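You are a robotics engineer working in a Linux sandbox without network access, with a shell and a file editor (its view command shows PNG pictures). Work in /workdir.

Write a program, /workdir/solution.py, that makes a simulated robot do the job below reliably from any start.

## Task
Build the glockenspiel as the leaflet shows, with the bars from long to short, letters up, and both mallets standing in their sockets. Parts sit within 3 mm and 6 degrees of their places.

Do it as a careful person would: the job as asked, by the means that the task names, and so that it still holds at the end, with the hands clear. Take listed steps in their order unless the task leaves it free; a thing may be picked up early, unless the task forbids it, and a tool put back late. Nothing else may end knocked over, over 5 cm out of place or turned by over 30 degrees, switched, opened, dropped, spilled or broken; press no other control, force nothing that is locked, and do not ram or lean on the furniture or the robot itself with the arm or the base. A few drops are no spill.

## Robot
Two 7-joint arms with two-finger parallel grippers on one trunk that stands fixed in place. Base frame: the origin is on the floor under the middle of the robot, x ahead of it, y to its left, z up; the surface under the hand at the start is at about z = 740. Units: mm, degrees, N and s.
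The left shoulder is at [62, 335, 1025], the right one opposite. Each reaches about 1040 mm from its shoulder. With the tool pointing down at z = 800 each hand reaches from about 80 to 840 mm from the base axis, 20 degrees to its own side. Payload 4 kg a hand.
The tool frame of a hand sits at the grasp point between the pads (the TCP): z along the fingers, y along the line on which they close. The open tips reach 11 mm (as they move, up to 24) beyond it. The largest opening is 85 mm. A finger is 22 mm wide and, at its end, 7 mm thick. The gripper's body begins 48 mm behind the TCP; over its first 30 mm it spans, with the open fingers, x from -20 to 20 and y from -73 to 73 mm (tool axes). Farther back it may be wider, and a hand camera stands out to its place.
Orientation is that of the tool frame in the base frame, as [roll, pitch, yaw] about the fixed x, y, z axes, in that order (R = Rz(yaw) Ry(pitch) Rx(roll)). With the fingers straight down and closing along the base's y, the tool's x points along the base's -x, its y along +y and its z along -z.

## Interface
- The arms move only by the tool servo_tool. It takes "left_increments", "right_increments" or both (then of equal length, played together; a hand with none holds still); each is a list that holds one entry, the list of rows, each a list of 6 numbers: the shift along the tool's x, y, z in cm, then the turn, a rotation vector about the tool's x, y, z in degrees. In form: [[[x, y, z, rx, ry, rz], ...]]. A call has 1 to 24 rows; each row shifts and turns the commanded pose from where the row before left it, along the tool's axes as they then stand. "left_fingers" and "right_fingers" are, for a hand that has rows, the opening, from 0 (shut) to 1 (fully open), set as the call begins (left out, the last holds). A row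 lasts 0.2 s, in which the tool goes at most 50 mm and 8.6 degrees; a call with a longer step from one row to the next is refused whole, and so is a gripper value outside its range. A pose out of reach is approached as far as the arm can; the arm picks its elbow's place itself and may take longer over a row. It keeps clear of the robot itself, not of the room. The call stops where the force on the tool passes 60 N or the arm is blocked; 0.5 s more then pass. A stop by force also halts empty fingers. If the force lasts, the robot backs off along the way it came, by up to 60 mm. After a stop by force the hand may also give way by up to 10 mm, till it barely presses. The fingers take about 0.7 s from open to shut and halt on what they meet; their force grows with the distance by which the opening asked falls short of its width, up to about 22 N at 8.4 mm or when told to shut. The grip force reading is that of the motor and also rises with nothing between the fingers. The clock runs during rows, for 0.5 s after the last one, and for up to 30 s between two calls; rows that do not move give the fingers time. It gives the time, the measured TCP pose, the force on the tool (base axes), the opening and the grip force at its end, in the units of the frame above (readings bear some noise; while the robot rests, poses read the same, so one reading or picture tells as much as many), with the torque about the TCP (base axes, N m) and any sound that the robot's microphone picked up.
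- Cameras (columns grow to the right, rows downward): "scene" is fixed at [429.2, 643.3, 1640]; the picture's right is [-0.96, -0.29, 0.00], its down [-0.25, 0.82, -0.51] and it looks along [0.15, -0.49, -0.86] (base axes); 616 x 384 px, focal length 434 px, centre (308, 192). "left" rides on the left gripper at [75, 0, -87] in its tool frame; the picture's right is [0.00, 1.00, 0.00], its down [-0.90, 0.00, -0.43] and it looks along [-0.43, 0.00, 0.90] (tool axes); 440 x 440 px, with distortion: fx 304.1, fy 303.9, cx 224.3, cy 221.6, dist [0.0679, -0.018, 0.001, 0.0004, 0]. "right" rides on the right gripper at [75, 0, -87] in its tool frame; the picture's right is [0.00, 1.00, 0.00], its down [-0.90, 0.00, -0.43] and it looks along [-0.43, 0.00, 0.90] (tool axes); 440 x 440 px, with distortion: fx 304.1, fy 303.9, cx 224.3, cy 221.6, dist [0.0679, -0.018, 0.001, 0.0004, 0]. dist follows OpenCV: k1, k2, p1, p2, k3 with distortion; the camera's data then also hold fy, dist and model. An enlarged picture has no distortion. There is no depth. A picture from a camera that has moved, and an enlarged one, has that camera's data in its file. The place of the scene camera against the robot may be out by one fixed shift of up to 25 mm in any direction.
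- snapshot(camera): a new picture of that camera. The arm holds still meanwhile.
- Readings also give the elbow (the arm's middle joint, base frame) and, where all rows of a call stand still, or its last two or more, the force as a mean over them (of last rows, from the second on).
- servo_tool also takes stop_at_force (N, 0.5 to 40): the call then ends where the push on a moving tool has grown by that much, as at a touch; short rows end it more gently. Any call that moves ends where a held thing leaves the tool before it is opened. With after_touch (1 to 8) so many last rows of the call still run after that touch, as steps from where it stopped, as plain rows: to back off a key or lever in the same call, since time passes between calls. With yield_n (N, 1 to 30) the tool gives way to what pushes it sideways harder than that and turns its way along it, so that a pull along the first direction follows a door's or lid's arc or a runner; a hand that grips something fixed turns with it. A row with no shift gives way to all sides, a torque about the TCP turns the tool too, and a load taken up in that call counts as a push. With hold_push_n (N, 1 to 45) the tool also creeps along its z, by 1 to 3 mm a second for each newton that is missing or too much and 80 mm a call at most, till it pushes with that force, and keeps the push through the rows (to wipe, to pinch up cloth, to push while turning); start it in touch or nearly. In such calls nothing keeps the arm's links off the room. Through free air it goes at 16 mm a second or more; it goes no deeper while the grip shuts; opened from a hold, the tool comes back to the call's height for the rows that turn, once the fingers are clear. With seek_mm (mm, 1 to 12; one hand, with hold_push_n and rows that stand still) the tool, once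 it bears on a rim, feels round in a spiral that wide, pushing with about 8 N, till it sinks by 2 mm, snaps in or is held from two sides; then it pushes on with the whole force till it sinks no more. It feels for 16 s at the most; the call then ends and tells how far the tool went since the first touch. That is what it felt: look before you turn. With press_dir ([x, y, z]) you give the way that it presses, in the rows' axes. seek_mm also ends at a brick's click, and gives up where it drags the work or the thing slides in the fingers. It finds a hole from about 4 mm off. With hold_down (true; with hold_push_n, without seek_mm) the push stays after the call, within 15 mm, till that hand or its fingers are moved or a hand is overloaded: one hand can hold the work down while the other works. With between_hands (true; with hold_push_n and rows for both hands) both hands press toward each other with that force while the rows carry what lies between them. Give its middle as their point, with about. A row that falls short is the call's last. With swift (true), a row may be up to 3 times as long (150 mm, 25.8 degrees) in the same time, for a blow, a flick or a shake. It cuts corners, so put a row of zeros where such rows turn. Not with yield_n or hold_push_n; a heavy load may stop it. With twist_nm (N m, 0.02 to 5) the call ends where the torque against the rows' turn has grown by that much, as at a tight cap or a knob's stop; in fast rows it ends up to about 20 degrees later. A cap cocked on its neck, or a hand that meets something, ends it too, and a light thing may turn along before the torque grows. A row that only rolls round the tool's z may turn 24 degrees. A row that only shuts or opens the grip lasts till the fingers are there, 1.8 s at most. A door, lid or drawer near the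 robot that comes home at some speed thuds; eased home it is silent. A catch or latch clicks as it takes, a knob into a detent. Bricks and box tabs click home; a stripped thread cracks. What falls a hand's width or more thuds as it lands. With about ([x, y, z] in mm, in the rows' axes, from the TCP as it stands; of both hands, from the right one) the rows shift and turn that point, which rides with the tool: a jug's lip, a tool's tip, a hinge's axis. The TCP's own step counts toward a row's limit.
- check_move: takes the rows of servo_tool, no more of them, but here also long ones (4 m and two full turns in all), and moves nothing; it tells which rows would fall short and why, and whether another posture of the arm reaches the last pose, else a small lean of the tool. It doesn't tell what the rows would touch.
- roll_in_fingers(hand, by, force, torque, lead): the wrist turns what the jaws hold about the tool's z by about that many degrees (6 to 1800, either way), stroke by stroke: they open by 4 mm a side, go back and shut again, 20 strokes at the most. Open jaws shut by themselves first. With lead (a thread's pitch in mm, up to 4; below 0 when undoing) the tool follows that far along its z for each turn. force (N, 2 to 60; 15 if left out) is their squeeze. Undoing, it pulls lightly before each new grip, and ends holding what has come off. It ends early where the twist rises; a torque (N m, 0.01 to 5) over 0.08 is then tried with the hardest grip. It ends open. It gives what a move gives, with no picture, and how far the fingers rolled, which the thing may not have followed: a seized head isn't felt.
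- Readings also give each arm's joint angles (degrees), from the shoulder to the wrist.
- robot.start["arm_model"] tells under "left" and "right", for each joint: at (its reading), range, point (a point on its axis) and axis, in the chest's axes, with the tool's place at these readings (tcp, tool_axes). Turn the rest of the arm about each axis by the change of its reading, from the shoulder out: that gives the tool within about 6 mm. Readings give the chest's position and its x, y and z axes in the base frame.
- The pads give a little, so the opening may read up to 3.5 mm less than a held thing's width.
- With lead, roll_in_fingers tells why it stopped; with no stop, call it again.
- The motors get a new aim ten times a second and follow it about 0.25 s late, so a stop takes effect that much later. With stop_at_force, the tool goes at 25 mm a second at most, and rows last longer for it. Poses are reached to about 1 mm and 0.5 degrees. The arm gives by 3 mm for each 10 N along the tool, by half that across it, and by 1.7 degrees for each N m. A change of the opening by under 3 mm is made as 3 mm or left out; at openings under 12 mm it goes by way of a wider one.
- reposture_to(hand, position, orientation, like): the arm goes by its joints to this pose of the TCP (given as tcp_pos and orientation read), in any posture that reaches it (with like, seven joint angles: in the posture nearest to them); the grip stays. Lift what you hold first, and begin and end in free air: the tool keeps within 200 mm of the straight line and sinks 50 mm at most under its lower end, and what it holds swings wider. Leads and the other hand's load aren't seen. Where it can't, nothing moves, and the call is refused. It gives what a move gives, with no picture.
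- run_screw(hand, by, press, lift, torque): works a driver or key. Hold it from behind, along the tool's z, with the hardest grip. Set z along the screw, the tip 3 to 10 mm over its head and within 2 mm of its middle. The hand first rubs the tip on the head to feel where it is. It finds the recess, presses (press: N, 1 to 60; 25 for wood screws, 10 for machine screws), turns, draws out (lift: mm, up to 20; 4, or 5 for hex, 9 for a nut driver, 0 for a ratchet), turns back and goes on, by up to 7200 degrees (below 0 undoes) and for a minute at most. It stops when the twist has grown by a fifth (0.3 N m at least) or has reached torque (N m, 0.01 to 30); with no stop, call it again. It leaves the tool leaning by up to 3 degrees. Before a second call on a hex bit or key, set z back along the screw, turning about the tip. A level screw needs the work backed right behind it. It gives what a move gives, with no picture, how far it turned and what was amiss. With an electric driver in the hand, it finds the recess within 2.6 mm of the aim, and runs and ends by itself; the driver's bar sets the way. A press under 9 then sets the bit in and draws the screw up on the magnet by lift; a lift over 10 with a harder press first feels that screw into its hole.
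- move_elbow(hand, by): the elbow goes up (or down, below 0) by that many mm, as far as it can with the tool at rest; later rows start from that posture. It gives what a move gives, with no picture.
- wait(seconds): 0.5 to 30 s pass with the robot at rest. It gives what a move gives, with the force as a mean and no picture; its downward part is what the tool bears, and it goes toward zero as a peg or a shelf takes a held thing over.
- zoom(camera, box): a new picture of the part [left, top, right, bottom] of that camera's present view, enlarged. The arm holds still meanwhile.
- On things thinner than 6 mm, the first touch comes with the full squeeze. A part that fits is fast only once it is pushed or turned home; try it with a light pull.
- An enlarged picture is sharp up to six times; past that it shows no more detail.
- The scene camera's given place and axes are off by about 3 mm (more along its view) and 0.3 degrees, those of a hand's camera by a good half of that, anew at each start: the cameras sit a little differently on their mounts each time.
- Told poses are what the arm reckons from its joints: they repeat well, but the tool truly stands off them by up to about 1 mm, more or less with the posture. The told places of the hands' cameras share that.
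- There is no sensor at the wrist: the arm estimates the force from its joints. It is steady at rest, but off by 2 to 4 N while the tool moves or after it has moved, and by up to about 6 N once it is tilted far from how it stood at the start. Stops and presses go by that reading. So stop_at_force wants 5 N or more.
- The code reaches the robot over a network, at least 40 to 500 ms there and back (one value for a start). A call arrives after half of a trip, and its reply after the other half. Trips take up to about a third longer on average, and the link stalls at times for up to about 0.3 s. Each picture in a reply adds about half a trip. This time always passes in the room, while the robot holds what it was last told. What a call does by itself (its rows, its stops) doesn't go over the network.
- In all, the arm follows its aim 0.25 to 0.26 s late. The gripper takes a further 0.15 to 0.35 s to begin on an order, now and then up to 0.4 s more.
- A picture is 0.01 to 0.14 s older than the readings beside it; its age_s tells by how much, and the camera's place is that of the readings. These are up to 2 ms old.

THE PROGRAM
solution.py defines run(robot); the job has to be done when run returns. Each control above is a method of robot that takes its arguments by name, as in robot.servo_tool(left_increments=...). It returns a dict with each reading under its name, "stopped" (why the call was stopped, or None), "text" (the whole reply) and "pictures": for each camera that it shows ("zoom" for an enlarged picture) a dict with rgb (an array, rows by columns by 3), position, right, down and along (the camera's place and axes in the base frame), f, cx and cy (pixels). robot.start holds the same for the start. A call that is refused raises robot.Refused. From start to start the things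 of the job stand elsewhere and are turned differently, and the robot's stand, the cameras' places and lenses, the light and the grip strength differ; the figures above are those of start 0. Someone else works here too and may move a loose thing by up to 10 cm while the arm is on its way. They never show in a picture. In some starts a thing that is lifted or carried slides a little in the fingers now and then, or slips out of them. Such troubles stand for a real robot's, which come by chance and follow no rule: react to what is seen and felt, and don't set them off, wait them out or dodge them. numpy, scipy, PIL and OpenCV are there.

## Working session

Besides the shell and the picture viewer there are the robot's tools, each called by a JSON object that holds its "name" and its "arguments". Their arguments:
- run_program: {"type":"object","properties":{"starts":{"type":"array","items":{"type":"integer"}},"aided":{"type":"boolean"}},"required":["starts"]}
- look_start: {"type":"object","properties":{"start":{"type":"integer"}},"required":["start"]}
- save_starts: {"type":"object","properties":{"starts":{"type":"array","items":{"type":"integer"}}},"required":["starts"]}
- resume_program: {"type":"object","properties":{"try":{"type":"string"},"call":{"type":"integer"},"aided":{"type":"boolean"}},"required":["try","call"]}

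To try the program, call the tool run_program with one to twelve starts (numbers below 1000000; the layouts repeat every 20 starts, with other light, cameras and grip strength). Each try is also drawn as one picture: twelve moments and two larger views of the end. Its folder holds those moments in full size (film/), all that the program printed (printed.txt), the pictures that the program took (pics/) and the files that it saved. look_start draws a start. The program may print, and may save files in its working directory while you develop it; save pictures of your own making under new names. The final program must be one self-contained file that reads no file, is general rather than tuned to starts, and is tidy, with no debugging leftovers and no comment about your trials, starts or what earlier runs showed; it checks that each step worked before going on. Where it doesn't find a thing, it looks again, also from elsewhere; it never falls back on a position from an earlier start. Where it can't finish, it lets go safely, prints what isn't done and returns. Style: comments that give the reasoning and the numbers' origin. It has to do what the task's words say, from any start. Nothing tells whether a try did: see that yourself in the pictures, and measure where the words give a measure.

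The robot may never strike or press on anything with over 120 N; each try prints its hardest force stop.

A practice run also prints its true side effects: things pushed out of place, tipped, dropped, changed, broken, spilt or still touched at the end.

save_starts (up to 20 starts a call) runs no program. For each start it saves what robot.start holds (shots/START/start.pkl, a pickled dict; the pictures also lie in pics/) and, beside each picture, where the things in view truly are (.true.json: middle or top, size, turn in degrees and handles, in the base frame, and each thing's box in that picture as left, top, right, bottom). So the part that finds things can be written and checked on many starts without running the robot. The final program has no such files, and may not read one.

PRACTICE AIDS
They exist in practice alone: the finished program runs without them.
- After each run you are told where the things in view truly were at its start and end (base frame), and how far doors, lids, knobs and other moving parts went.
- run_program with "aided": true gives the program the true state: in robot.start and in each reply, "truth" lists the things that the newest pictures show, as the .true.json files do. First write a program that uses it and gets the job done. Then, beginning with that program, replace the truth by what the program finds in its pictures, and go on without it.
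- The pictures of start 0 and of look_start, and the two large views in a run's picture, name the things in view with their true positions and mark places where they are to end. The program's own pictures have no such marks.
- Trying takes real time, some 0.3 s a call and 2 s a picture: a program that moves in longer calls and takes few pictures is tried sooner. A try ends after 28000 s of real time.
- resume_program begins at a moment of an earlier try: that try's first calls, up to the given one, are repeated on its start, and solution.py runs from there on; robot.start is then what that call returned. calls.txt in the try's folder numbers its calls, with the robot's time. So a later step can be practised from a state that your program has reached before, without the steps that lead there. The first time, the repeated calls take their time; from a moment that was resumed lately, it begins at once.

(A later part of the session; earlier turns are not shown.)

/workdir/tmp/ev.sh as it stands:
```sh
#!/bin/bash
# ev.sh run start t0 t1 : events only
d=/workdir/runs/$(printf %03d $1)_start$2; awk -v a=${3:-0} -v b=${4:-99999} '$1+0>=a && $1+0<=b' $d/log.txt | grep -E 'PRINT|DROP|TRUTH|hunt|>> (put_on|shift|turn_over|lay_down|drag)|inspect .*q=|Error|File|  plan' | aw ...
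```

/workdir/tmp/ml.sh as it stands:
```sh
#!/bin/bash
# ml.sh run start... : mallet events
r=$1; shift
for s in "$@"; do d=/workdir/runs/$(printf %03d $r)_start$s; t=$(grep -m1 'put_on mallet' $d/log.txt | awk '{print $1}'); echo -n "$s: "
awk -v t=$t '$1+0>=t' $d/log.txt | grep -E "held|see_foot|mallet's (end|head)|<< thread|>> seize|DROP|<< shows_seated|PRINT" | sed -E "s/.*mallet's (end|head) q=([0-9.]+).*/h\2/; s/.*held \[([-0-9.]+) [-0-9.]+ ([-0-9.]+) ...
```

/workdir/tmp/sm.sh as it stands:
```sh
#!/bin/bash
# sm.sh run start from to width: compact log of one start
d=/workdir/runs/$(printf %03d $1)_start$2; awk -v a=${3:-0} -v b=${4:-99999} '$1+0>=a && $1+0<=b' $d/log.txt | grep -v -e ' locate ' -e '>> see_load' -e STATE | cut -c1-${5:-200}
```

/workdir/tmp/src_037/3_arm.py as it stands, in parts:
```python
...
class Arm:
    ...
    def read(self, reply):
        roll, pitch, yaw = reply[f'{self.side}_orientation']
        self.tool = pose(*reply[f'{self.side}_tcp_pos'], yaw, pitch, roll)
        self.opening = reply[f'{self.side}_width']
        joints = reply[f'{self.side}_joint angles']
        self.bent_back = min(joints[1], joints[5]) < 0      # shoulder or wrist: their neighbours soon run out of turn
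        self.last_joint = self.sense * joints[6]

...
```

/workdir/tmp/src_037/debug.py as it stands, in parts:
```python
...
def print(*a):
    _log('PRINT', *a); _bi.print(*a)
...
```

View /workdir/tmp/a.png

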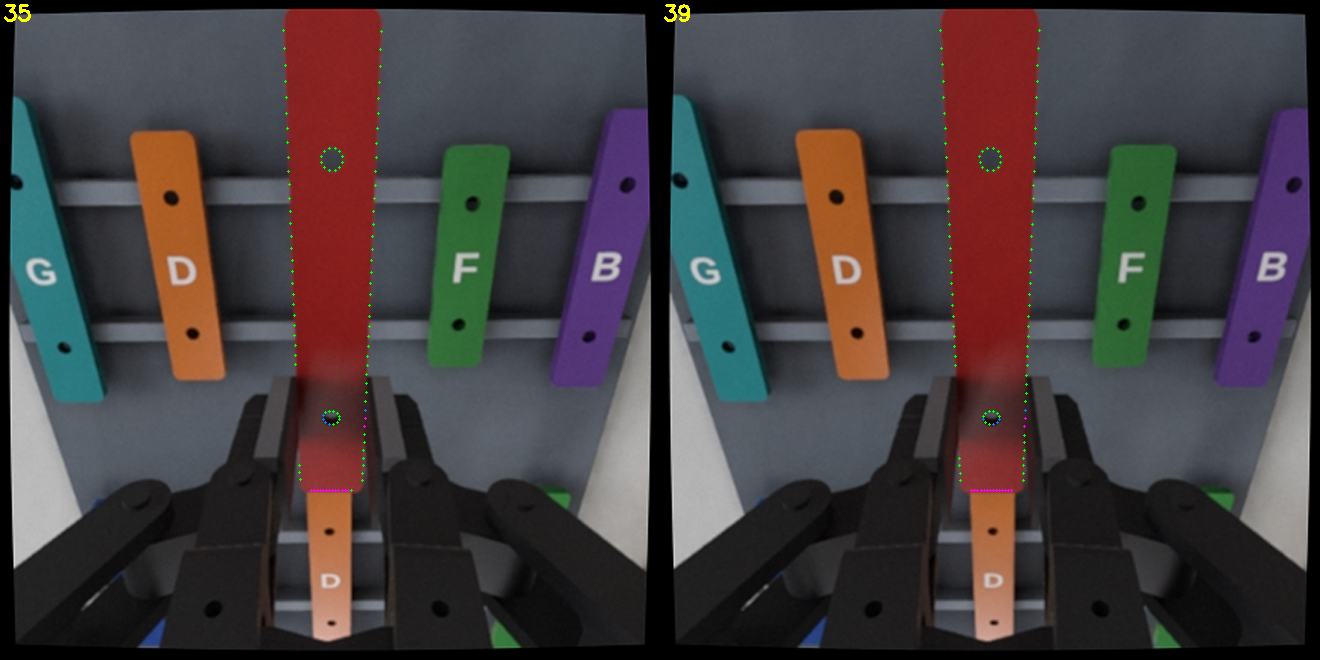

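```bash
cd /workdir && tmp/sm.sh 41 81 128 260 200 | grep -v -e '>> plan' -e '>> park' | sed 's/ q \[.*//' | cut -c1-175
```

```text
  130 servo 31 move r 7 [582.4 -317.6 930.2|-179.9 0.2 -0.1] lag [-0.09 -0.25 -0.15 0.10 -0.20 0.04] w 27.7 F [-1.0, -1.1, 0.8]
  130 look 9 right [582.4 -317.6 930.2|-179.9 0.2 -0.1] 27.7
  130   fit 9 inspect pin rail q=0.92 [556.8 -316.7 754.1|0.0 -0.0 -0.1] moved [0.49 -0.17 0.12 0.00 -0.00 -0.06]
  130   fit 9 inspect pin rail q=0.68 [581.3 -316.8 753.8|0.0 -0.0 -0.1] moved [0.46 -0.21 -0.22 0.00 -0.00 -0.07]
  130   fit 9 inspect pin rail q=0.45 [532.4 -316.7 754.1|0.0 -0.0 -0.1] moved [-0.11 -0.36 0.09 0.00 -0.00 -0.08]
  130 >> pick right pin rail  
  130 >> seize right pin rail  
  131 servo 33 move r 3 [557.1 -317.4 812.7|-179.9 0.2 -0.1] lag [0.27 0.69 -0.65 0.10 -0.20 -0.02] w 27.7 F [-0.7, -0.1, 0.1]
  133 servo 34 follow r 6 [556.5 -317.4 790.6|-179.9 0.2 -0.1] lag [-0.33 0.69 -0.55 0.10 -0.20 -0.02] w 27.7 F [0.0, 0.3, 1.5]
  135 servo 35 follow r 7 [557.2 -317.1 780.9|-179.9 0.2 -0.1] lag [0.37 0.39 -0.85 0.10 -0.20 -0.02] w 27.7 F [-0.1, 1.8, 1.6]
  136 servo 36 grip r 1 [557.2 -317.1 780.9|-179.9 0.2 -0.1] lag [0.37 0.39 -0.85 0.10 -0.20 -0.02] w 14.0 F [-0.2, 1.8, 1.6]
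  136 >> lift right
  137 servo 37 move r 2 [556.5 -317.1 826.3|-179.9 0.0 -0.1] lag [-0.33 0.39 -1.25 0.10 -0.00 -0.02] w 14.0 F [-2.0, -0.6, -1.4]
  137 << lift True
  137 look 10 right [556.5 -317.1 826.3|-179.9 0.0 -0.1] 14.0
  137   fit 10 see_load pin rail q=0.93 [555.9 -316.6 800.1|0.1 -0.8 -0.1] moved [0.24 -0.06 -0.31 0.01 -0.56 -0.01]
  137    held [-0.6 -0.4 26.2|-180.0 0.8 0.0] mount [0.01 1.09 3.68]
  137 >> insert right pin rail  
  140 servo 39 move r 10 [595.3 -95.0 908.0|179.9 0.7 -20.2] lag [-0.35 0.51 -0.75 -0.09 0.06 -0.02] w 14.0 F [0.2, 0.5, 1.5]
  140 look 11 right [595.3 -95.0 908.0|179.9 0.7 -20.2] 14.0
  140   fit 11 see_load pin rail q=0.87 [593.9 -94.5 881.8|-0.1 -0.3 -20.3] moved [-0.04 0.02 0.02 0.01 -0.20 -0.05]
  140    held [-1.2 -0.0 26.2|-180.0 1.0 0.1] mount [0.01 1.53 3.68]
  140   fit 11 see_frame frame q=0.88 [548.4 -77.0 741.0|0.0 -0.0 -23.5] moved [-0.83 0.16 1.04 0.00 -0.00 -0.08]
  140 >> thread right  
  142 servo 41 move r 4 [539.2 -104.2 827.8|-179.9 2.2 -20.2] lag [0.19 -0.22 -0.89 0.12 0.08 -0.05] w 14.0 F [-0.2, 0.1, 0.7]
  142 servo 42 follow r 1 [539.3 -104.1 824.0|180.0 2.3 -20.2] lag [0.28 -0.34 -0.09 0.02 -0.02 -0.05] w 14.0 F [-0.1, 0.3, 0.9]
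  143 servo 43 follow r 1 [538.9 -105.0 821.5|180.0 2.2 -20.2] lag [0.37 0.40 0.41 0.02 0.08 -0.05] w 14.0 F [0.0, -0.6, 0.4]
  144 servo 44 follow r 1 [538.8 -104.9 820.6|180.0 2.2 -20.2] lag [0.33 0.59 -0.69 0.02 0.08 -0.05] w 14.0 F [-0.6, -0.6, 0.6]
  148 servo 45 follow r 18 [538.6 -104.6 812.9|180.0 2.2 -20.3] lag [0.07 0.37 0.02 0.03 0.08 0.05] w 14.0 F [-0.6, -1.1, 1.9]
  148 >> swing_on right 
  153 servo 46 follow r 24 [538.5 -103.7 811.3|179.9 1.2 -20.6] lag [0.27 -0.44 -1.59 -0.07 -0.23 0.35] w 14.0 F [-0.2, 1.3, 1.3]
  153 look 12 right [538.5 -103.7 811.3|179.9 1.2 -20.6] 14.0
  153   fit 12 see_load pin rail q=0.93 [537.2 -103.5 785.0|-0.1 0.2 -20.7] moved [-0.08 0.22 -0.09 0.01 -0.01 -0.06]
  153    held [-0.7 0.3 26.3|-180.0 1.0 0.1] mount [0.01 1.53 3.68]
  156 servo 48 follow r 13 [538.2 -104.6 807.0|179.9 1.1 -20.3] lag [0.58 0.80 -12.70 -0.06 -0.13 0.11] w 14.0 F [0.1, 0.2, 0.0]
  156 look 13 right [538.2 -104.6 807.0|179.9 1.1 -20.3] 14.0
  156   fit 13 see_load pin rail q=0.95 [536.8 -104.3 781.1|-0.1 1.3 -20.4] moved [-0.73 0.12 0.39 0.01 1.16 0.06]
  156    held [-0.9 0.1 25.9|-180.0 -0.2 0.1] mount [0.01 1.53 3.68]
  157 servo 50 move r 1 [537.8 -104.0 815.5|179.7 -0.3 -20.4] lag [0.28 0.25 0.44 -0.26 0.11 0.15] w 14.0 F [-0.3, 0.0, -4.2]
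  157 << thread False
  157 >> lift right
  158 servo 51 move r 2 [537.8 -103.6 861.8|179.8 -0.2 -20.3] lag [0.09 -0.18 -0.95 -0.10 -0.01 0.02] w 14.0 F [-1.2, 0.8, -4.8]
  158 look 14 right [537.8 -103.6 861.8|179.8 -0.2 -20.3] 14.0
  163 servo 53 follow r 24 [538.3 -103.9 832.2|179.7 -0.2 -20.3] lag [0.65 -0.05 0.29 -0.19 -0.01 0.02] w 14.0 F [0.3, 0.9, -3.4]
  169 servo 54 follow r 24 [538.4 -103.8 805.3|-179.8 -0.4 -20.3] lag [0.72 -0.19 -1.36 0.30 0.19 0.02] w 14.0 F [2.0, -1.3, 0.1]
  171 servo 55 follow r 11 [538.8 -103.7 796.7|-179.7 -0.9 -20.4] lag [1.08 -0.42 -5.84 0.39 0.69 0.12] w 14.0 F [-3.7, -0.9, 7.0]
  171 << lift False
  171 << insert True
  171 >> seated right pin rail 
  175 servo 57 grip r 1 [538.3 -103.9 796.9|-179.7 -0.9 -20.4] lag [0.68 -0.06 -6.04 0.39 0.69 0.12] w 23.8 F [-1.0, 0.2, -0.1]
  177 servo 59 move r 1 [537.7 -104.2 815.4|179.9 -0.3 -20.4] lag [-0.17 0.39 6.49 -0.40 -0.60 0.00] w 23.8 F [-0.2, 0.9, 0.1]
  178 servo 60 move r 1 [538.2 -103.7 823.0|-179.7 -0.9 -20.4] lag [0.25 -0.29 -1.10 -0.00 0.00 -0.00] w 23.8 F [-1.2, 0.8, 0.1]
  179 servo 61 move r 3 [596.5 -94.3 900.9|179.9 -0.3 -20.3] lag [0.29 -0.47 -0.05 -0.00 0.09 0.02] w 59.8 F [-0.1, 1.3, -0.5]
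  179 >> shows_seated right pin rail 
  179 look 15 right [596.5 -94.3 900.9|179.9 -0.3 -20.3] 59.8
  179   fit 15 see_frame frame q=0.14 [557.5 -71.9 740.1|0.0 -0.0 -25.0] moved [0.63 0.29 0.14 -0.00 0.00 0.07]
  179 << shows_seated False
  180 servo 63 move r 1 [589.2 -113.2 931.3|180.0 -0.3 -20.3] lag [-0.01 -0.21 -0.41 0.10 0.09 0.02] w 59.8 F [-0.9, 1.6, -0.2]
  180 >> shows_seated right pin rail 
  180 look 16 right [589.2 -113.2 931.3|180.0 -0.3 -20.3] 59.8
  180   fit 16 see_frame frame q=0.17 [557.2 -71.7 742.2|0.0 -0.0 -25.4] moved [0.64 0.35 2.16 -0.00 0.00 -0.31]
  180 << shows_seated False
  180 >> find  
  180 >> survey    
  182 servo 65 move r 5 [548.5 -76.3 1046.1|-179.8 0.0 -30.0] lag [0.24 -0.64 -0.48 0.20 -0.00 -0.00] w 85.3 F [1.1, 0.5, -0.1]
  182 look 17 right [548.5 -76.3 1046.1|-179.8 0.0 -30.0] 85.3
  186 servo 67 move r 6 [605.2 -85.0 900.3|-179.9 -0.2 -28.2] lag [-0.06 0.30 -0.29 0.20 -0.01 0.06] w 85.3 F [-1.3, 0.6, -0.5]
  186 >> shows_seated right pin rail 
  186 look 18 right [605.2 -85.0 900.3|-179.9 -0.2 -28.2] 85.3
  186   fit 18 see_frame frame q=0.96 [560.1 -60.9 739.7|0.0 -0.0 -31.5] moved [-0.35 -0.36 -0.27 0.00 -0.00 -0.06]
  186   fit 18 shows_seated pin rail q=0.26 [544.3 -87.6 772.8|2.4 -0.0 -28.1] moved [0.34 -2.14 2.55 2.38 -0.02 0.17]
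  186 << shows_seated False
  186 << seated False
  186 PRINT the pin rail does not sit right
  186 >> survey  
  188 servo 69 move r 6 [559.2 -61.0 1045.9|179.8 0.0 0.3] lag [-0.43 0.14 -0.28 -0.20 0.00 -0.30] w 85.3 F [-0.8, 0.5, -0.1]
  188 look 19 right [559.2 -61.0 1045.9|179.8 0.0 0.3] 85.3
  188 >> find  
  188 >> survey    
  192 servo 71 move r 10 [537.1 -104.1 1046.0|180.0 0.1 60.2] lag [0.14 0.53 -0.38 -0.00 -0.10 -0.20] w 85.3 F [-0.4, 1.5, 0.8]
  192 look 20 right [537.1 -104.1 1046.0|180.0 0.1 60.2] 85.3
  194 servo 73 move r 5 [623.5 -154.0 1044.8|-179.9 0.2 60.1] lag [0.12 0.30 0.82 0.10 -0.20 -0.10] w 85.3 F [0.2, 0.5, -0.5]
  194 look 21 right [623.5 -154.0 1044.8|-179.9 0.2 60.1] 85.3
  194   hunt [20, 21] pin rail 0.77 [537.6 -100.8 769.1|0.0 0.0 159.6] 0.84 [575.7 -33.3 768.8|0.0 0.0 145.4] 0.78 [537.6 -100.8 769.1|0.0 0.0 159.5] 0.84 [575.6 -33.3 768.9|0
  194   hunt [20, 21] fallen pin rail
  194 >> survey    
  214 servo 75 move r 5 [537.0 -101.6 1045.3|180.0 0.2 60.2] lag [-0.52 -0.14 0.32 -0.00 -0.20 -0.20] w 85.3 F [0.8, 0.0, 0.0]
  214 look 22 right [537.0 -101.6 1045.3|180.0 0.2 60.2] 85.3
  216 servo 77 move r 5 [623.5 -151.6 1045.2|-179.9 0.1 60.2] lag [-0.57 -0.22 0.42 0.10 -0.10 -0.20] w 85.3 F [-0.2, 1.2, 0.6]
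  216 look 23 right [623.5 -151.6 1045.2|-179.9 0.1 60.2] 85.3
  216   hunt [22, 23] pin rail 0.79 [537.5 -100.7 769.8|0.0 0.0 159.5] 0.82 [575.6 -33.2 768.9|0.0 0.0 145.4] 0.71 [537.4 -103.2 769.2|0.0 0.0 159.1] 0.83 [575.5 -33.3 769.7|0
  216   clutter 22 [552.5 -317.8 754.0|0.0 0.0 -0.1] seen 1.00 area 0 False
  216   clutter 22 [552.5 -367.9 754.0|0.0 0.0 -0.0] seen 0.85 area 0 False
  216 >> shift pin rail  
  216    plan right [0.0 0.0 40.0|180.0 0.0 -90.0]
  216 >> inspect right pin rail  
  224 servo 79 move r 6 [547.9 -72.3 960.1|-179.8 0.1 69.3] lag [0.23 -0.17 -0.34 0.20 -0.10 0.20] w 17.3 F [0.1, 0.0, 1.1]
  224 look 24 right [547.9 -72.3 960.1|-179.8 0.1 69.3] 17.3
  224   fit 24 inspect pin rail q=0.92 [536.8 -100.9 769.7|-1.2 0.1 159.7] moved [0.53 0.47 -0.11 -1.20 0.07 0.17]
  224   fit 24 inspect pin rail q=0.71 [513.8 -92.6 769.4|-1.1 0.2 159.7] moved [0.54 0.69 -0.46 -1.13 0.20 0.23]
  224   fit 24 inspect pin rail q=0.71 [559.8 -109.5 769.5|-1.2 0.2 159.7] moved [0.45 0.47 -0.31 -1.23 0.24 0.21]
  224 >> pick right pin rail  
  224 >> seize right pin rail  
  226 servo 81 move r 3 [536.7 -100.7 842.4|179.7 -0.1 69.7] lag [0.17 -0.10 -0.75 -0.23 0.10 -0.03] w 17.3 F [0.5, 0.3, -1.2]
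  227 servo 82 follow r 6 [537.1 -100.4 819.9|179.7 -0.1 69.7] lag [0.59 0.14 -0.25 -0.23 0.10 -0.03] w 17.3 F [0.0, 0.5, 1.0]
  229 servo 83 follow r 7 [536.8 -100.7 809.9|179.7 -0.1 69.7] lag [0.21 -0.05 -0.25 -0.23 0.10 -0.03] w 17.3 F [0.2, 0.4, 1.4]
  230 servo 84 grip r 1 [536.9 -100.7 810.0|-179.9 -0.2 69.7] lag [0.24 0.05 -0.35 0.17 0.20 -0.03] w 4.0 F [0.4, 0.5, 1.1]
  230 >> lift right
  231 servo 85 move r 2 [536.3 -101.0 855.0|-179.8 -0.2 69.7] lag [-0.25 -0.41 -0.35 0.27 0.20 -0.03] w 4.0 F [-0.2, 1.3, -0.5]
  231 look 25 right [536.3 -101.0 855.0|-179.8 -0.2 69.7] 4.0
  231 << lift True
  231 >> lay_down right 
  237 servo 87 move r 22 [552.1 -317.6 826.1|-180.0 -0.2 -90.2] lag [-0.46 0.39 0.20 -0.00 0.00 0.14] w 4.0 F [0.6, 0.0, -1.3]
  238 servo 88 follow r 6 [552.6 -318.0 802.4|-180.0 -0.2 -90.1] lag [-0.06 -0.11 -0.10 -0.00 0.00 0.04] w 4.0 F [-0.7, -0.6, 0.9]
  240 servo 89 follow r 8 [552.8 -318.2 794.7|-180.0 -0.1 -90.1] lag [0.14 -0.31 -1.90 -0.00 -0.10 0.04] w 4.0 F [-1.7, -1.7, 4.6]
  242 servo 90 grip r 1 [552.7 -318.2 794.7|-180.0 -0.2 -90.1] lag [0.14 -0.21 -1.90 -0.00 0.00 0.04] w 14.0 F [-0.6, -1.5, 1.3]
  243 servo 91 move r 1 [553.0 -317.5 818.4|-179.9 -0.2 -90.1] lag [-0.48 -0.51 -0.60 0.10 0.00 0.04] w 14.0 F [-1.0, 0.7, -0.1]
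  243 << lay_down True
  243 << shift True
  243    plan right [0.0 0.0 26.1|180.0 0.0 0.0]
  243 >> inspect right pin rail  
  246 servo 92 move r 14 [582.6 -318.1 931.1|179.8 -0.2 -0.2] lag [0.11 0.25 -1.05 -0.20 0.20 0.14] w 28.1 F [-0.3, 0.3, -0.5]
  246 look 26 right [582.6 -318.1 931.1|179.8 -0.2 -0.2] 28.1
  246   fit 26 inspect pin rail q=0.93 [554.3 -314.6 753.9|0.0 -0.0 -0.0] moved [0.50 -0.63 -0.13 0.00 -0.00 0.06]
  246   fit 26 inspect pin rail q=0.68 [578.7 -314.6 753.4|0.0 -0.0 -0.0] moved [-0.88 -0.62 -0.64 0.00 -0.00 0.05]
  246   fit 26 inspect pin rail q=0.45 [529.7 -314.6 753.4|0.0 -0.0 -0.0] moved [0.16 0.19 -0.58 0.00 -0.00 0.04]
  246 >> pick right pin rail  
  246 >> seize right pin rail  
  248 servo 94 move r 3 [554.2 -313.7 812.8|179.9 -0.2 -0.3] lag [-0.07 -0.90 -0.75 -0.10 0.20 0.30] w 28.1 F [0.5, 0.9, 0.9]
  250 servo 95 follow r 6 [554.4 -314.1 790.4|180.0 0.1 0.1] lag [0.13 -0.50 -0.35 -0.00 -0.10 -0.10] w 28.1 F [-0.1, 0.9, 0.2]
  252 servo 96 follow r 7 [554.8 -314.1 780.3|180.0 0.1 0.1] lag [0.53 -0.50 -0.25 -0.00 -0.10 -0.10] w 28.1 F [-0.3, 1.6, -0.1]
  253 servo 97 grip r 1 [554.9 -314.1 780.4|180.0 0.1 0.1] lag [0.63 -0.50 -0.35 -0.00 -0.10 -0.10] w 14.0 F [-0.1, 1.6, 0.1]
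  253 >> lift right
  254 servo 98 move r 2 [553.6 -314.1 825.5|180.0 0.1 0.1] lag [-0.67 -0.50 -0.45 -0.00 -0.10 -0.10] w 14.0 F [-0.2, 0.0, -0.4]
  254 << lift True
  254 look 27 right [553.6 -314.1 825.5|180.0 0.1 0.1] 14.0
  254   fit 27 see_load pin rail q=0.94 [553.2 -313.9 800.0|0.0 -0.4 0.0] moved [0.22 0.20 -0.09 0.00 -0.40 -0.05]
  254    held [-0.4 -0.2 25.5|-180.0 0.5 0.1] mount [0.01 1.53 3.55]
  254 >> insert right pin rail  
  256 servo 100 move r 10 [605.3 -83.1 906.1|179.9 0.7 -28.1] lag [-0.29 -0.54 0.13 -0.10 -0.20 -0.06] w 14.0 F [0.1, 0.7, 0.2]
  256 look 28 right [605.3 -83.1 906.1|179.9 0.7 -28.1] 14.0
  256   fit 28 see_load pin rail q=0.93 [604.1 -83.1 880.5|-0.1 -0.6 -28.2] moved [0.73 -0.00 0.91 0.00 -0.78 -0.05]
  256    held [-0.7 0.5 25.6|-180.0 1.3 0.1] mount [0.01 1.73 3.55]
  256   fit 28 see_frame frame q=0.90 [559.7 -61.0 741.2|0.0 0.0 -31.5] moved [-0.21 -0.43 1.20 0.00 -0.00 0.44]
  256 >> thread right  
  258 servo 102 move r 4 [546.4 -86.5 826.9|-179.9 2.7 -28.3] lag [0.03 0.30 -0.43 0.11 -0.11 0.13] w 14.0 F [0.6, 0.1, -0.3]
  259 servo 103 follow r 1 [547.1 -85.9 824.7|-179.9 2.7 -28.3] lag [0.32 -0.55 -1.24 0.11 -0.11 0.13] w 14.0 F [-0.2, -0.1, -0.3]
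  260 servo 104 follow r 1 [547.0 -86.1 822.6|-179.9 2.7 -28.3] lag [0.49 -0.47 -1.15 0.11 -0.11 0.13] w 14.0 F [0.0, 0.1, -0.7]
  260 servo 105 follow r 1 [546.8 -85.9 820.4|-179.9 2.7 -28.3] lag [0.40 -0.58 -0.95 0.11 -0.11 0.13] w 14.0 F [0.3, 0.2, -0.5]
```

```bash
cd /workdir && cat src/3_arm.py
```

```text
# ---------------------------------------------------------------- moving

DOWN = pose(roll=180)       # a tool that points down on a part, with its camera towards the part's x


class Setback(Exception):
    """A step did not work; the part is looked for and tried again."""


class FellShort(Setback):
    """An arm did not get to a pose."""


class Hindered(Setback):
    """The fingers did not get round a part."""


class Missing(Setback):
    """The whole table has been searched in vain."""


@contextmanager
def tolerated():
    """Reports a setback and goes on."""
    try:
        yield
    except Setback as setback:
        print(setback)


class Arm:
    CAMERA = np.array([75, 0, -87])     # in the tool's axes, from the robot's description
    # Balls (x, y, z, radius) in the tool's axes that stand for knuckles, body, camera and wrist.
    BULK = np.array([(0, 35, -45, 24), (0, -35, -45, 24), (0, 0, -90, 42), (80, 0, -95, 30),
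                     (50, 0, -190, 40), (0, 0, -200, 50), (0, 0, -310, 55)])

    def __init__(self, robot, side):
        self.robot, self.side = robot, side
        model = robot.start['arm_model'][side]
        self.sense = np.sign(model['axis'][6][2])       # the arms are mirror images; the hands point down
        self.read(robot.start)
        self.aim = self.tool            # the commanded pose, from which the rows of each call go on
        joints = np.array([*model['point'], model['tcp']])
        self.shoulder = robot.start['chest position'] + joints[1] @ robot.start['chest axes']
        self.upper, self.fore, self.hand = np.linalg.norm(np.diff(joints[[1, 3, 5, 7]], axis=0), axis=1)
        self.parking = pose(470, np.sign(self.shoulder[1]) * 460, TABLE + 260) @ DOWN    # high up before its shoulder
        self.white = white_point(robot.start['pictures'][side]['rgb'])
        self.mount = np.zeros(3)        # how far the camera is known to sit off its told place, in tool axes
        self.load = None                # (part, its pose in the tool's axes) while one is held

    def read(self, reply):
        roll, pitch, yaw = reply[f'{self.side}_orientation']
        self.tool = pose(*reply[f'{self.side}_tcp_pos'], yaw, pitch, roll)
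        self.opening = reply[f'{self.side}_width']
        joints = reply[f'{self.side}_joint angles']
        self.bent_back = min(joints[1], joints[5]) < 0      # shoulder or wrist: their neighbours soon run out of turn
        self.last_joint = self.sense * joints[6]

    def picture(self, shot):
        shot = dict(shot, position=shot['position'] + self.tool[:3, :3] @ self.mount)
        # The camera's place against the fingers is told to about 2 mm, which would mask a flank of a mallet's shaft.
        slack = 8 if self.load and isinstance(self.load[0], Mallet) else 0
        return Picture(shot, self.white, gripper_solids(self.tool, self.opening + slack))

    def look(self, around=None):
        """A picture from this hand; or only the 80 pixels around a given one, enlarged."""
        if around is None:
            reply = self.robot.snapshot(camera=self.side)
        else:
            u, v = (int(c) for c in np.clip(around, 40, 399))
            reply = self.robot.zoom(camera=self.side, box=[u - 40, v - 40, u + 40, v + 40])
        if f'{self.side}_tcp_pos' in reply:
            self.read(reply)
        return self.picture(reply['pictures'][self.side if around is None else 'zoom'])

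    def lower_camera(self, picture, error):
        """This picture, just taken, shows things too high by `error`.  Corrects it and all later ones."""
        self.mount += self.tool[:3, :3].T @ (0, 0, -error)
        picture.eye -= (0, 0, error)

    def wrist(self, tool):
        return apply(tool, (0, 0, -self.hand)) - self.shoulder

    def bearing(self, tool):
        x, y, _ = self.wrist(tool)
        return np.degrees(np.arctan2(y, x))

    def twist(self, tool, near=0.0):
        """About what the last joint reads at this pose: the hand's heading against the arm's."""
        return near + wrap(heading(tool) - self.bearing(tool) - near)

    def strain(self, tool):
        """How awkward a pose is with the elbow up: 0 is easy, infinite is out of reach."""
        wrist = self.wrist(tool)
        span = np.linalg.norm(wrist)
        spare = self.upper + self.fore - span
        if spare < 14 or span < 255:        # the elbow bends from 2 to 145 degrees; this leaves a margin
            return np.inf
        out = wrist / span
        along = (self.upper ** 2 - self.fore ** 2 + span ** 2) / (2 * span)
        elbow = along * out + np.sqrt(self.upper ** 2 - along ** 2) * unit((0, 0, 1) - out[2] * out)
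        forearm = unit(wrist - elbow)
        bend = np.degrees(np.arccos(forearm @ tool[:3, 2]))
        wrist_axis, elbow_axis = unit(np.cross(forearm, tool[:3, 2])), unit(np.cross((0, 0, 1), out))
        roll = np.degrees(np.arccos(np.clip(wrist_axis @ elbow_axis, -1, 1)))
        if bend > 110 or roll > 115:        # the wrist bends up to 117; more roll means passing its dead centre
            return np.inf
        # Near these limits the arm follows less exactly, or has to swing its elbow aside.
        return (max(0, 45 - spare) / 10 + max(0, 310 - span) / 30 + max(0, 30 - bend) / 10 + max(0, roll - 70) / 20
                + max(0, abs(self.twist(tool)) - 135) / 15 + max(0, 60 - elbow[:2] @ unit(out[:2])) / 30)

    def way(self, a, b, stride, wound):
        """Evenly spaced poses from a to b, turning the way round that keeps the last joint in range."""
        wound = self.twist(a, wound)
        target = self.twist(b, wound)
        if abs(target) > max(190, abs(wound) + 5):      # the joint ends at 175, and the elbow's swing adds some 20
            target = wrap(target)
        swing = target - wound + wrap(self.bearing(b) - self.bearing(a))
        rest = offset(pose(yaw=swing) @ a, b)[3:]
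        count = int(max(np.linalg.norm(b[:3, 3] - a[:3, 3]) / stride, (abs(swing) + np.linalg.norm(rest)) / 8)) + 1
        poses = []
        for t in np.arange(1, count + 1) / count:
            poses.append(pose(yaw=swing * t) @ a @ nudge(np.r_[0, 0, 0, rest * t]))
            poses[-1][:3, 3] = a[:3, 3] + t * (b[:3, 3] - a[:3, 3])
        return poses, target

    def lags(self, aim, give):
        lag = offset(aim, self.tool)
        return np.linalg.norm(lag[:3]) > give or np.linalg.norm(lag[3:]) > 2

    def servo(self, poses, opening=None, **options):
        """One call through these poses.  Gives why it stopped, or None."""
        rows = [(offset(a, b) / (10, 10, 10, 1, 1, 1)).tolist() for a, b in zip([self.aim, *poses], poses)]
        options[f'{self.side}_increments'] = [rows]
        if opening is not None:
            options[f'{self.side}_fingers'] = float(np.clip(opening / 85, 0, 1))
        try:
            reply = self.robot.servo_tool(**options)
        except self.robot.Refused as refusal:
            raise Setback(f'the {self.side} arm refused a move: {refusal}')
        self.read(reply)
        aim = poses[-1]
        give = 10 if 'stop_at_force' in options else 4      # an arm that presses on something lags without failing
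        if not reply['stopped'] and self.lags(aim, give):   # it may not have come to rest yet
            self.read(self.robot.wait(seconds=1))
        if reply['stopped'] or self.lags(aim, give):
            # The robot takes its command back to where the tool got to on the way.
            nearest = min([self.aim, *poses], key=lambda p: np.linalg.norm(offset(p, self.tool) * (1, 1, 1, 5, 5, 5)))
            aim = nearest if np.linalg.norm(offset(nearest, self.tool)[3:]) < .6 else self.tool
            aim = aim.copy()
            aim[:3, 3] = self.tool[:3, 3]
        self.aim = aim
        return reply['stopped']

    def path(self, goals):
        """The poses from the present aim by way of each goal."""
        poses, wound = [self.aim], self.last_joint
        for goal in goals:
            more, wound = self.way(poses[-1], goal, 32 if self.load else 45, wound)
            poses += more
        return poses[1:]

    def passable(self, goals):
        return all(np.isfinite(self.strain(tool)) for tool in self.path(goals))

    def move(self, *goals, opening=None):
        """Through free air, by way of each goal."""
        poses = self.path(goals)
        for rows in np.array_split(np.array(poses), -(-len(poses) // 24)):
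            stopped = self.servo(list(rows), opening)
            self.check_load()
            miss = offset(self.aim, rows[-1])
            if not stopped and 0.01 < np.linalg.norm(miss * (1, 1, 1, 3, 3, 3)) < 20:     # a small miss can be made up
                stopped = self.servo([rows[-1]])
            if stopped or not np.allclose(self.aim, rows[-1]):
                raise FellShort(f'the {self.side} arm fell short of a pose: {stopped or "out of reach"}')
        # After a stop the true command is known only to a millimetre; over many moves the readings tell it.
        self.aim = self.aim @ nudge(.2 * offset(self.aim, self.tool))

    def reposture(self, goal, like=None):
        """By the joints to this pose, into the posture nearest to `like`, or else the plain one with the elbow up."""
        like = like or (self.sense * self.bearing(goal), 10, 0, 100, 0, 70, self.sense * self.twist(goal))
        angles = Rotation.from_matrix(goal[:3, :3]).as_euler('xyz', degrees=True)
        try:
            self.read(self.robot.reposture_to(hand=self.side, position=goal[:3, 3].tolist(),
                                              orientation=angles.tolist(), like=[float(angle) for angle in like]))
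        except self.robot.Refused as refusal:
            raise FellShort(f'the {self.side} arm refused a posture: {refusal}')
        self.aim = self.tool
        self.check_load()

    def follow(self, poses, force=7):
        """Slowly through these poses.  Tells whether something was touched first."""
        for first in range(0, len(poses), 24):
            if self.servo(poses[first:first + 24], stop_at_force=force):
                return True
        return False

    def feel(self, goal, stride, force=7):
        return self.follow(self.way(self.aim, goal, stride, self.last_joint)[0], force)

    def creep(self, goal, points):
        """Comes down the last 4 mm to the goal in short steps and steers out the joints' sticking (up to
        1 mm), so that the given points of the load stand true.  Gives the correction, in base axes."""
        wanted, trim = apply(goal, points), np.eye(4)
        middle, arms = pose(*wanted.mean(0)), (wanted - wanted.mean(0))[:, :2]
        for height in (4, 2, 0, 0, 0):
            if self.follow([trim @ raised(goal, height)]):
                self.check_load()
                raise Setback('something is in the way')
            errors = (wanted - apply(self.tool, points))[:, :2]
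            if height == 0 and np.linalg.norm(errors, axis=1).max() < .55:      # the joints slip in steps of twice that
                break
            turn = np.degrees((arms[:, 0] * errors[:, 1] - arms[:, 1] * errors[:, 0]).sum() / ((arms ** 2).sum() + 1))
            trim = middle @ pose(*.5 * errors.mean(0), 0, yaw=.5 * turn) @ np.linalg.inv(middle) @ trim
        return trim

    def grip(self, opening):
        self.servo([self.aim], opening)

    def check_load(self):
        if self.load and self.opening < self.load[0].width / 2:
            part, self.load = self.load[0], None
            raise Setback(f'the {part.name} slipped out of the fingers')
```

```bash
cd /workdir && python3 tmp/ov.py 41/81 1 3 11 12 13 14 15 18; sed -n 1,120p src/1_parts.py | grep -n -i -E 'dowel|wall|^[A-Z_, ]+ ='
```

```text
18:TABLE = 740.0           # height of the table, from the robot's description
19:MAT, RIBS = 6.0, 14.0   # tops of the mats and of the ribs that the parts lie on, over the table
22:PITCH = 24.5                                    # from pin to pin
23:WALL_TOP, DOWEL_TOP, DOWEL_X = 30.5, 47.0, 141.6
24:SOCKETS, SOCKET_TOP, SOCKET_DEPTH = ((85.15, 77.5), (129.85, 77.5)), 38.0, 31.0
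25:RAIL_TOP, FELT_TOP, PIN_TOP = 12.0, 13.9, 29.0  # over the rail's underside
26:BAR_WIDTH, BAR_THICK = 20.0, 4.0
27:NODE = 0.276                                    # a bar's holes lie this share of its length off its middle
28:HEAD_AT, HEAD_RADIUS, SHAFT_RADIUS = 165.0, 9.4, 3.0    # from the mallet's tip
29:SPREAD = NODE * 5 / PITCH                       # slope of a rail: each bar is 5 mm shorter than the last
30:RAIL_Y = NODE * 105                             # half the rails' distance under the middle bar
33:COLOURS = {
42:WARM, DARK, LIGHT, ANY = (.7, 0, -.7), (-.58, -.58, -.58), (.58, .58, .58), (0, 0, 0)
48:    out = np.eye(4)
56:    out = pose(*step[:3])
63:    d = np.linalg.inv(a) @ b
77:    level = np.cross(at[:3, 1], [0, 0, 1 if at[2, 2] > 0 else -1])
89:    roll, pitch, yaw = Rotation.from_matrix(at[:3, :3]).as_euler('xyz', degrees=True)
103:    v = np.asarray(v, float)
112:    spans = np.array([x, y, z], float)
117:    a, b = np.array(a, float), np.array(b, float)
118:    n = max(2, int(np.linalg.norm(b - a) / gap))
119:    points = a + (b - a) * ((np.arange(n) + .5) / n)[:, None]
```

View /workdir/tmp/a.png

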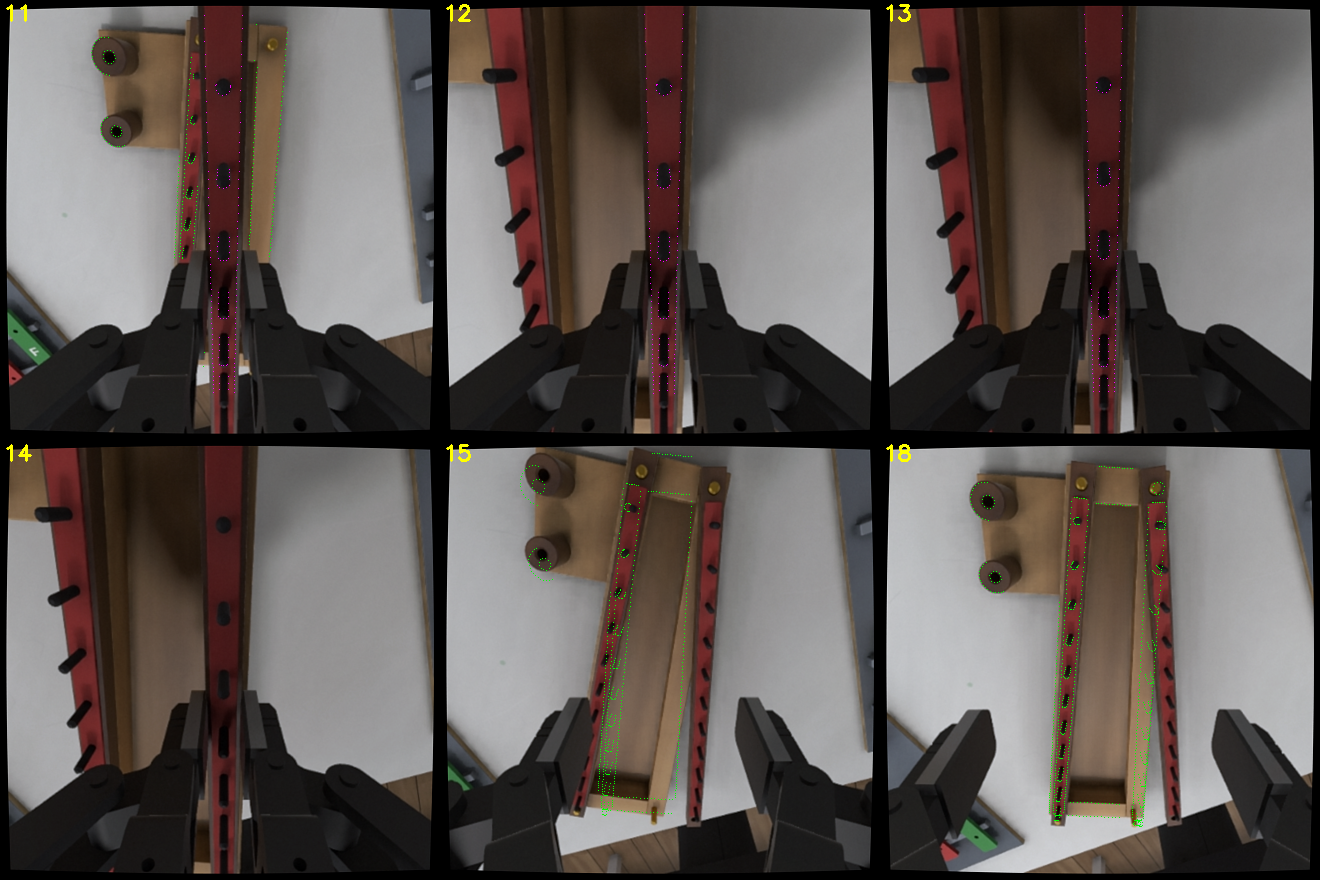

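```bash
cd /workdir && grep -l "not to be made out" runs/0[34]*/log.txt | tr '\n' ' '; echo; python3 - <<'E'
import glob,re,collections
rows=[]
for f in sorted(glob.glob('runs/03[4-7]_*/log.txt')+glob.glob('runs/041_*/log.txt')):
    L=open(f).read().split('\n'); ctx=''; best={}
    for l in L:
        m=re.match(r'\s*(\d+) >> (\w+)',l)
        if m and m[2] in('lift','insert','thread','swing_on'): ctx=m[2]
        m=re.match(r'\s*(\d+)\s+fit (\d+) see_load (.*) q=([\d.]+)',l)
        if m:
            k=(f,int(m[2]),ctx,m[3]); best[k]=max(best.get(k,0),float(m[4]))
    rows+= [(q,)+k for k,q in best.items()]
print(len(rows))
for r in sorted(rows)[:32]: print(r[0],r[1][5:16],r[2:])
E
```

```text
runs/037_start75/log.txt runs/041_start79/log.txt 
2083
0.27 041_start79 (47, 'lift', '130 mm red bar')
0.27 041_start79 (63, 'lift', '130 mm red bar')
0.32 041_start79 (39, 'lift', '130 mm red bar')
0.32 041_start79 (59, 'lift', '130 mm red bar')
0.36 037_start75 (10, 'lift', 'pin rail')
0.36 041_start79 (35, 'lift', '130 mm red bar')
0.36 041_start79 (43, 'lift', '130 mm red bar')
0.36 041_start79 (51, 'lift', '130 mm red bar')
0.36 041_start79 (55, 'lift', '130 mm red bar')
0.36 041_start79 (67, 'lift', '130 mm red bar')
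0.51 034_start44 (75, 'insert', '100 mm purple bar')
0.58 036_start57 (105, 'insert', 'mallet')
0.59 041_start84 (110, 'insert', 'mallet')
0.62 036_start55 (86, 'insert', 'mallet')
0.62 037_start64 (72, 'insert', 'mallet')
0.62 037_start64 (79, 'insert', 'mallet')
0.62 037_start64 (85, 'insert', 'mallet')
0.63 041_start81 (96, 'insert', 'mallet')
0.64 036_start55 (79, 'insert', 'mallet')
0.64 037_start64 (82, 'insert', 'mallet')
0.65 036_start56 (85, 'insert', 'mallet')
0.66 034_start53 (88, 'thread', '80 mm green bar')
0.66 035_start49 (24, 'insert', 'mallet')
0.66 036_start56 (77, 'lift', 'mallet')
0.66 037_start72 (22, 'insert', '125 mm orange bar')
0.66 041_start84 (109, 'lift', 'mallet')
0.67 041_start77 (78, 'insert', 'mallet')
0.68 034_start44 (100, 'insert', 'mallet')
0.68 034_start53 (87, 'insert', '80 mm green bar')
0.68 036_start56 (84, 'lift', 'mallet')
0.68 036_start61 (80, 'insert', 'mallet')
0.69 034_start49 (100, 'insert', "mallet's end")
```

```bash
cd /workdir && tmp/ml.sh 41 84; tmp/ev.sh 41 84 230 1100 150 | grep -v -e 'plan' -e ' fit '
```

```text
84: ST | "the mallet" |   918 servo 441 move r 13 [621.0 -433.2 940.5|-179.9 -0.6 -3.7] lag [-50.04 250.61 -1.60 -0.43 -0.71 32.10] w 0.0 F [1.0, 1.1, -1.7] q [-19, 41, -16, 68, 11, 71, 0] ey -425 stopped in row 5 (right hand): the held thing left the tool; the commanded pose is now the measured one ['heard: thud'] "the fingers" | | h1.00 (3.0 19.2 25.3) h1.00 (1.8 19.9 25.0) D 112F[-1.30 1.20] 114F[-1.90 -0.15] ST | h1.00 (3.2 17.5 28.6) h0.95 (3.9 18.3 28.3) D 119F[0.20 0.45] 121F[0.05 0.00] ST "is built." 
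 250 PRINT the 120 mm yellow bar slipped out of the fingers
 263 hunt [28, 29] 120 mm yellow bar 0.98 [558.7 -162.6 766.2|-2.9 -26.5 101.7] 0.98 [558.7 -162.7 766.1|-3.0 -26.4 101.8]
 263 >> shift 120 mm yellow bar 
 277 PRINT the fingers missed the 120 mm yellow bar
 290 hunt [32, 33] 120 mm yellow bar 0.99 [559.9 -167.9 767.0|-1.3 -25.1 100.8]
 290 >> shift 120 mm yellow bar 
 305 >> lay_down right 
 318 >> turn_over 120 mm yellow bar 
 371 >> lay_down left 
 412 >> put_on 115 mm green bar 
 447 >> put_on 110 mm teal bar 
 484 >> put_on 105 mm blue bar 
 525 >> put_on 100 mm purple bar 
 568 >> put_on 95 mm red bar 
 589 PRINT the 95 mm red bar slipped out of the fingers
 605 hunt [66, 67] 95 mm red bar 1.00 [507.2 221.1 752.4|0.0 0.0 -3.5] 1.00 [507.2 221.1 752.3|0.0 0.0 176.5] 1.00 [507.2 221.1 752.3|0.0 0.0 176.4]
 643 >> put_on 90 mm orange bar 
 687 >> put_on 85 mm yellow bar 
 721 >> put_on 80 mm green bar 
 750 PRINT the 80 mm green bar slipped out of the fingers
 768 hunt [85, 86] 80 mm green bar 1.00 [670.8 217.2 752.6|0.0 0.0 161.1] 1.00 [670.7 217.2 752.4|0.0 0.0 161.1] 1.00 [670.7 217.2 752.9|0.0 0.0 161.3
 768 >> shift 80 mm green bar 
 788 >> lay_down left 
 837 >> put_on mallet 
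 877 PRINT the fingers missed the mallet
 890 hunt [97, 98] mallet 1.00 [628.6 -367.4 756.3|0.0 0.0 -51.0] 1.00 [603.9 -456.5 757.7|0.0 0.0 -7.2]
 890 >> shift mallet 
 916 >> lay_down right 
 918 PRINT the mallet slipped out of the fingers
 932 hunt [103, 104] mallet 0.95 [629.7 -363.3 756.8|0.0 0.0 -49.8] 0.98 [608.8 -416.9 756.9|0.0 0.0 -12.9]
 932 >> shift mallet 
 958 >> lay_down right 
 1017 >> put_on mallet 
 1075 PRINT The glockenspiel is built.
```

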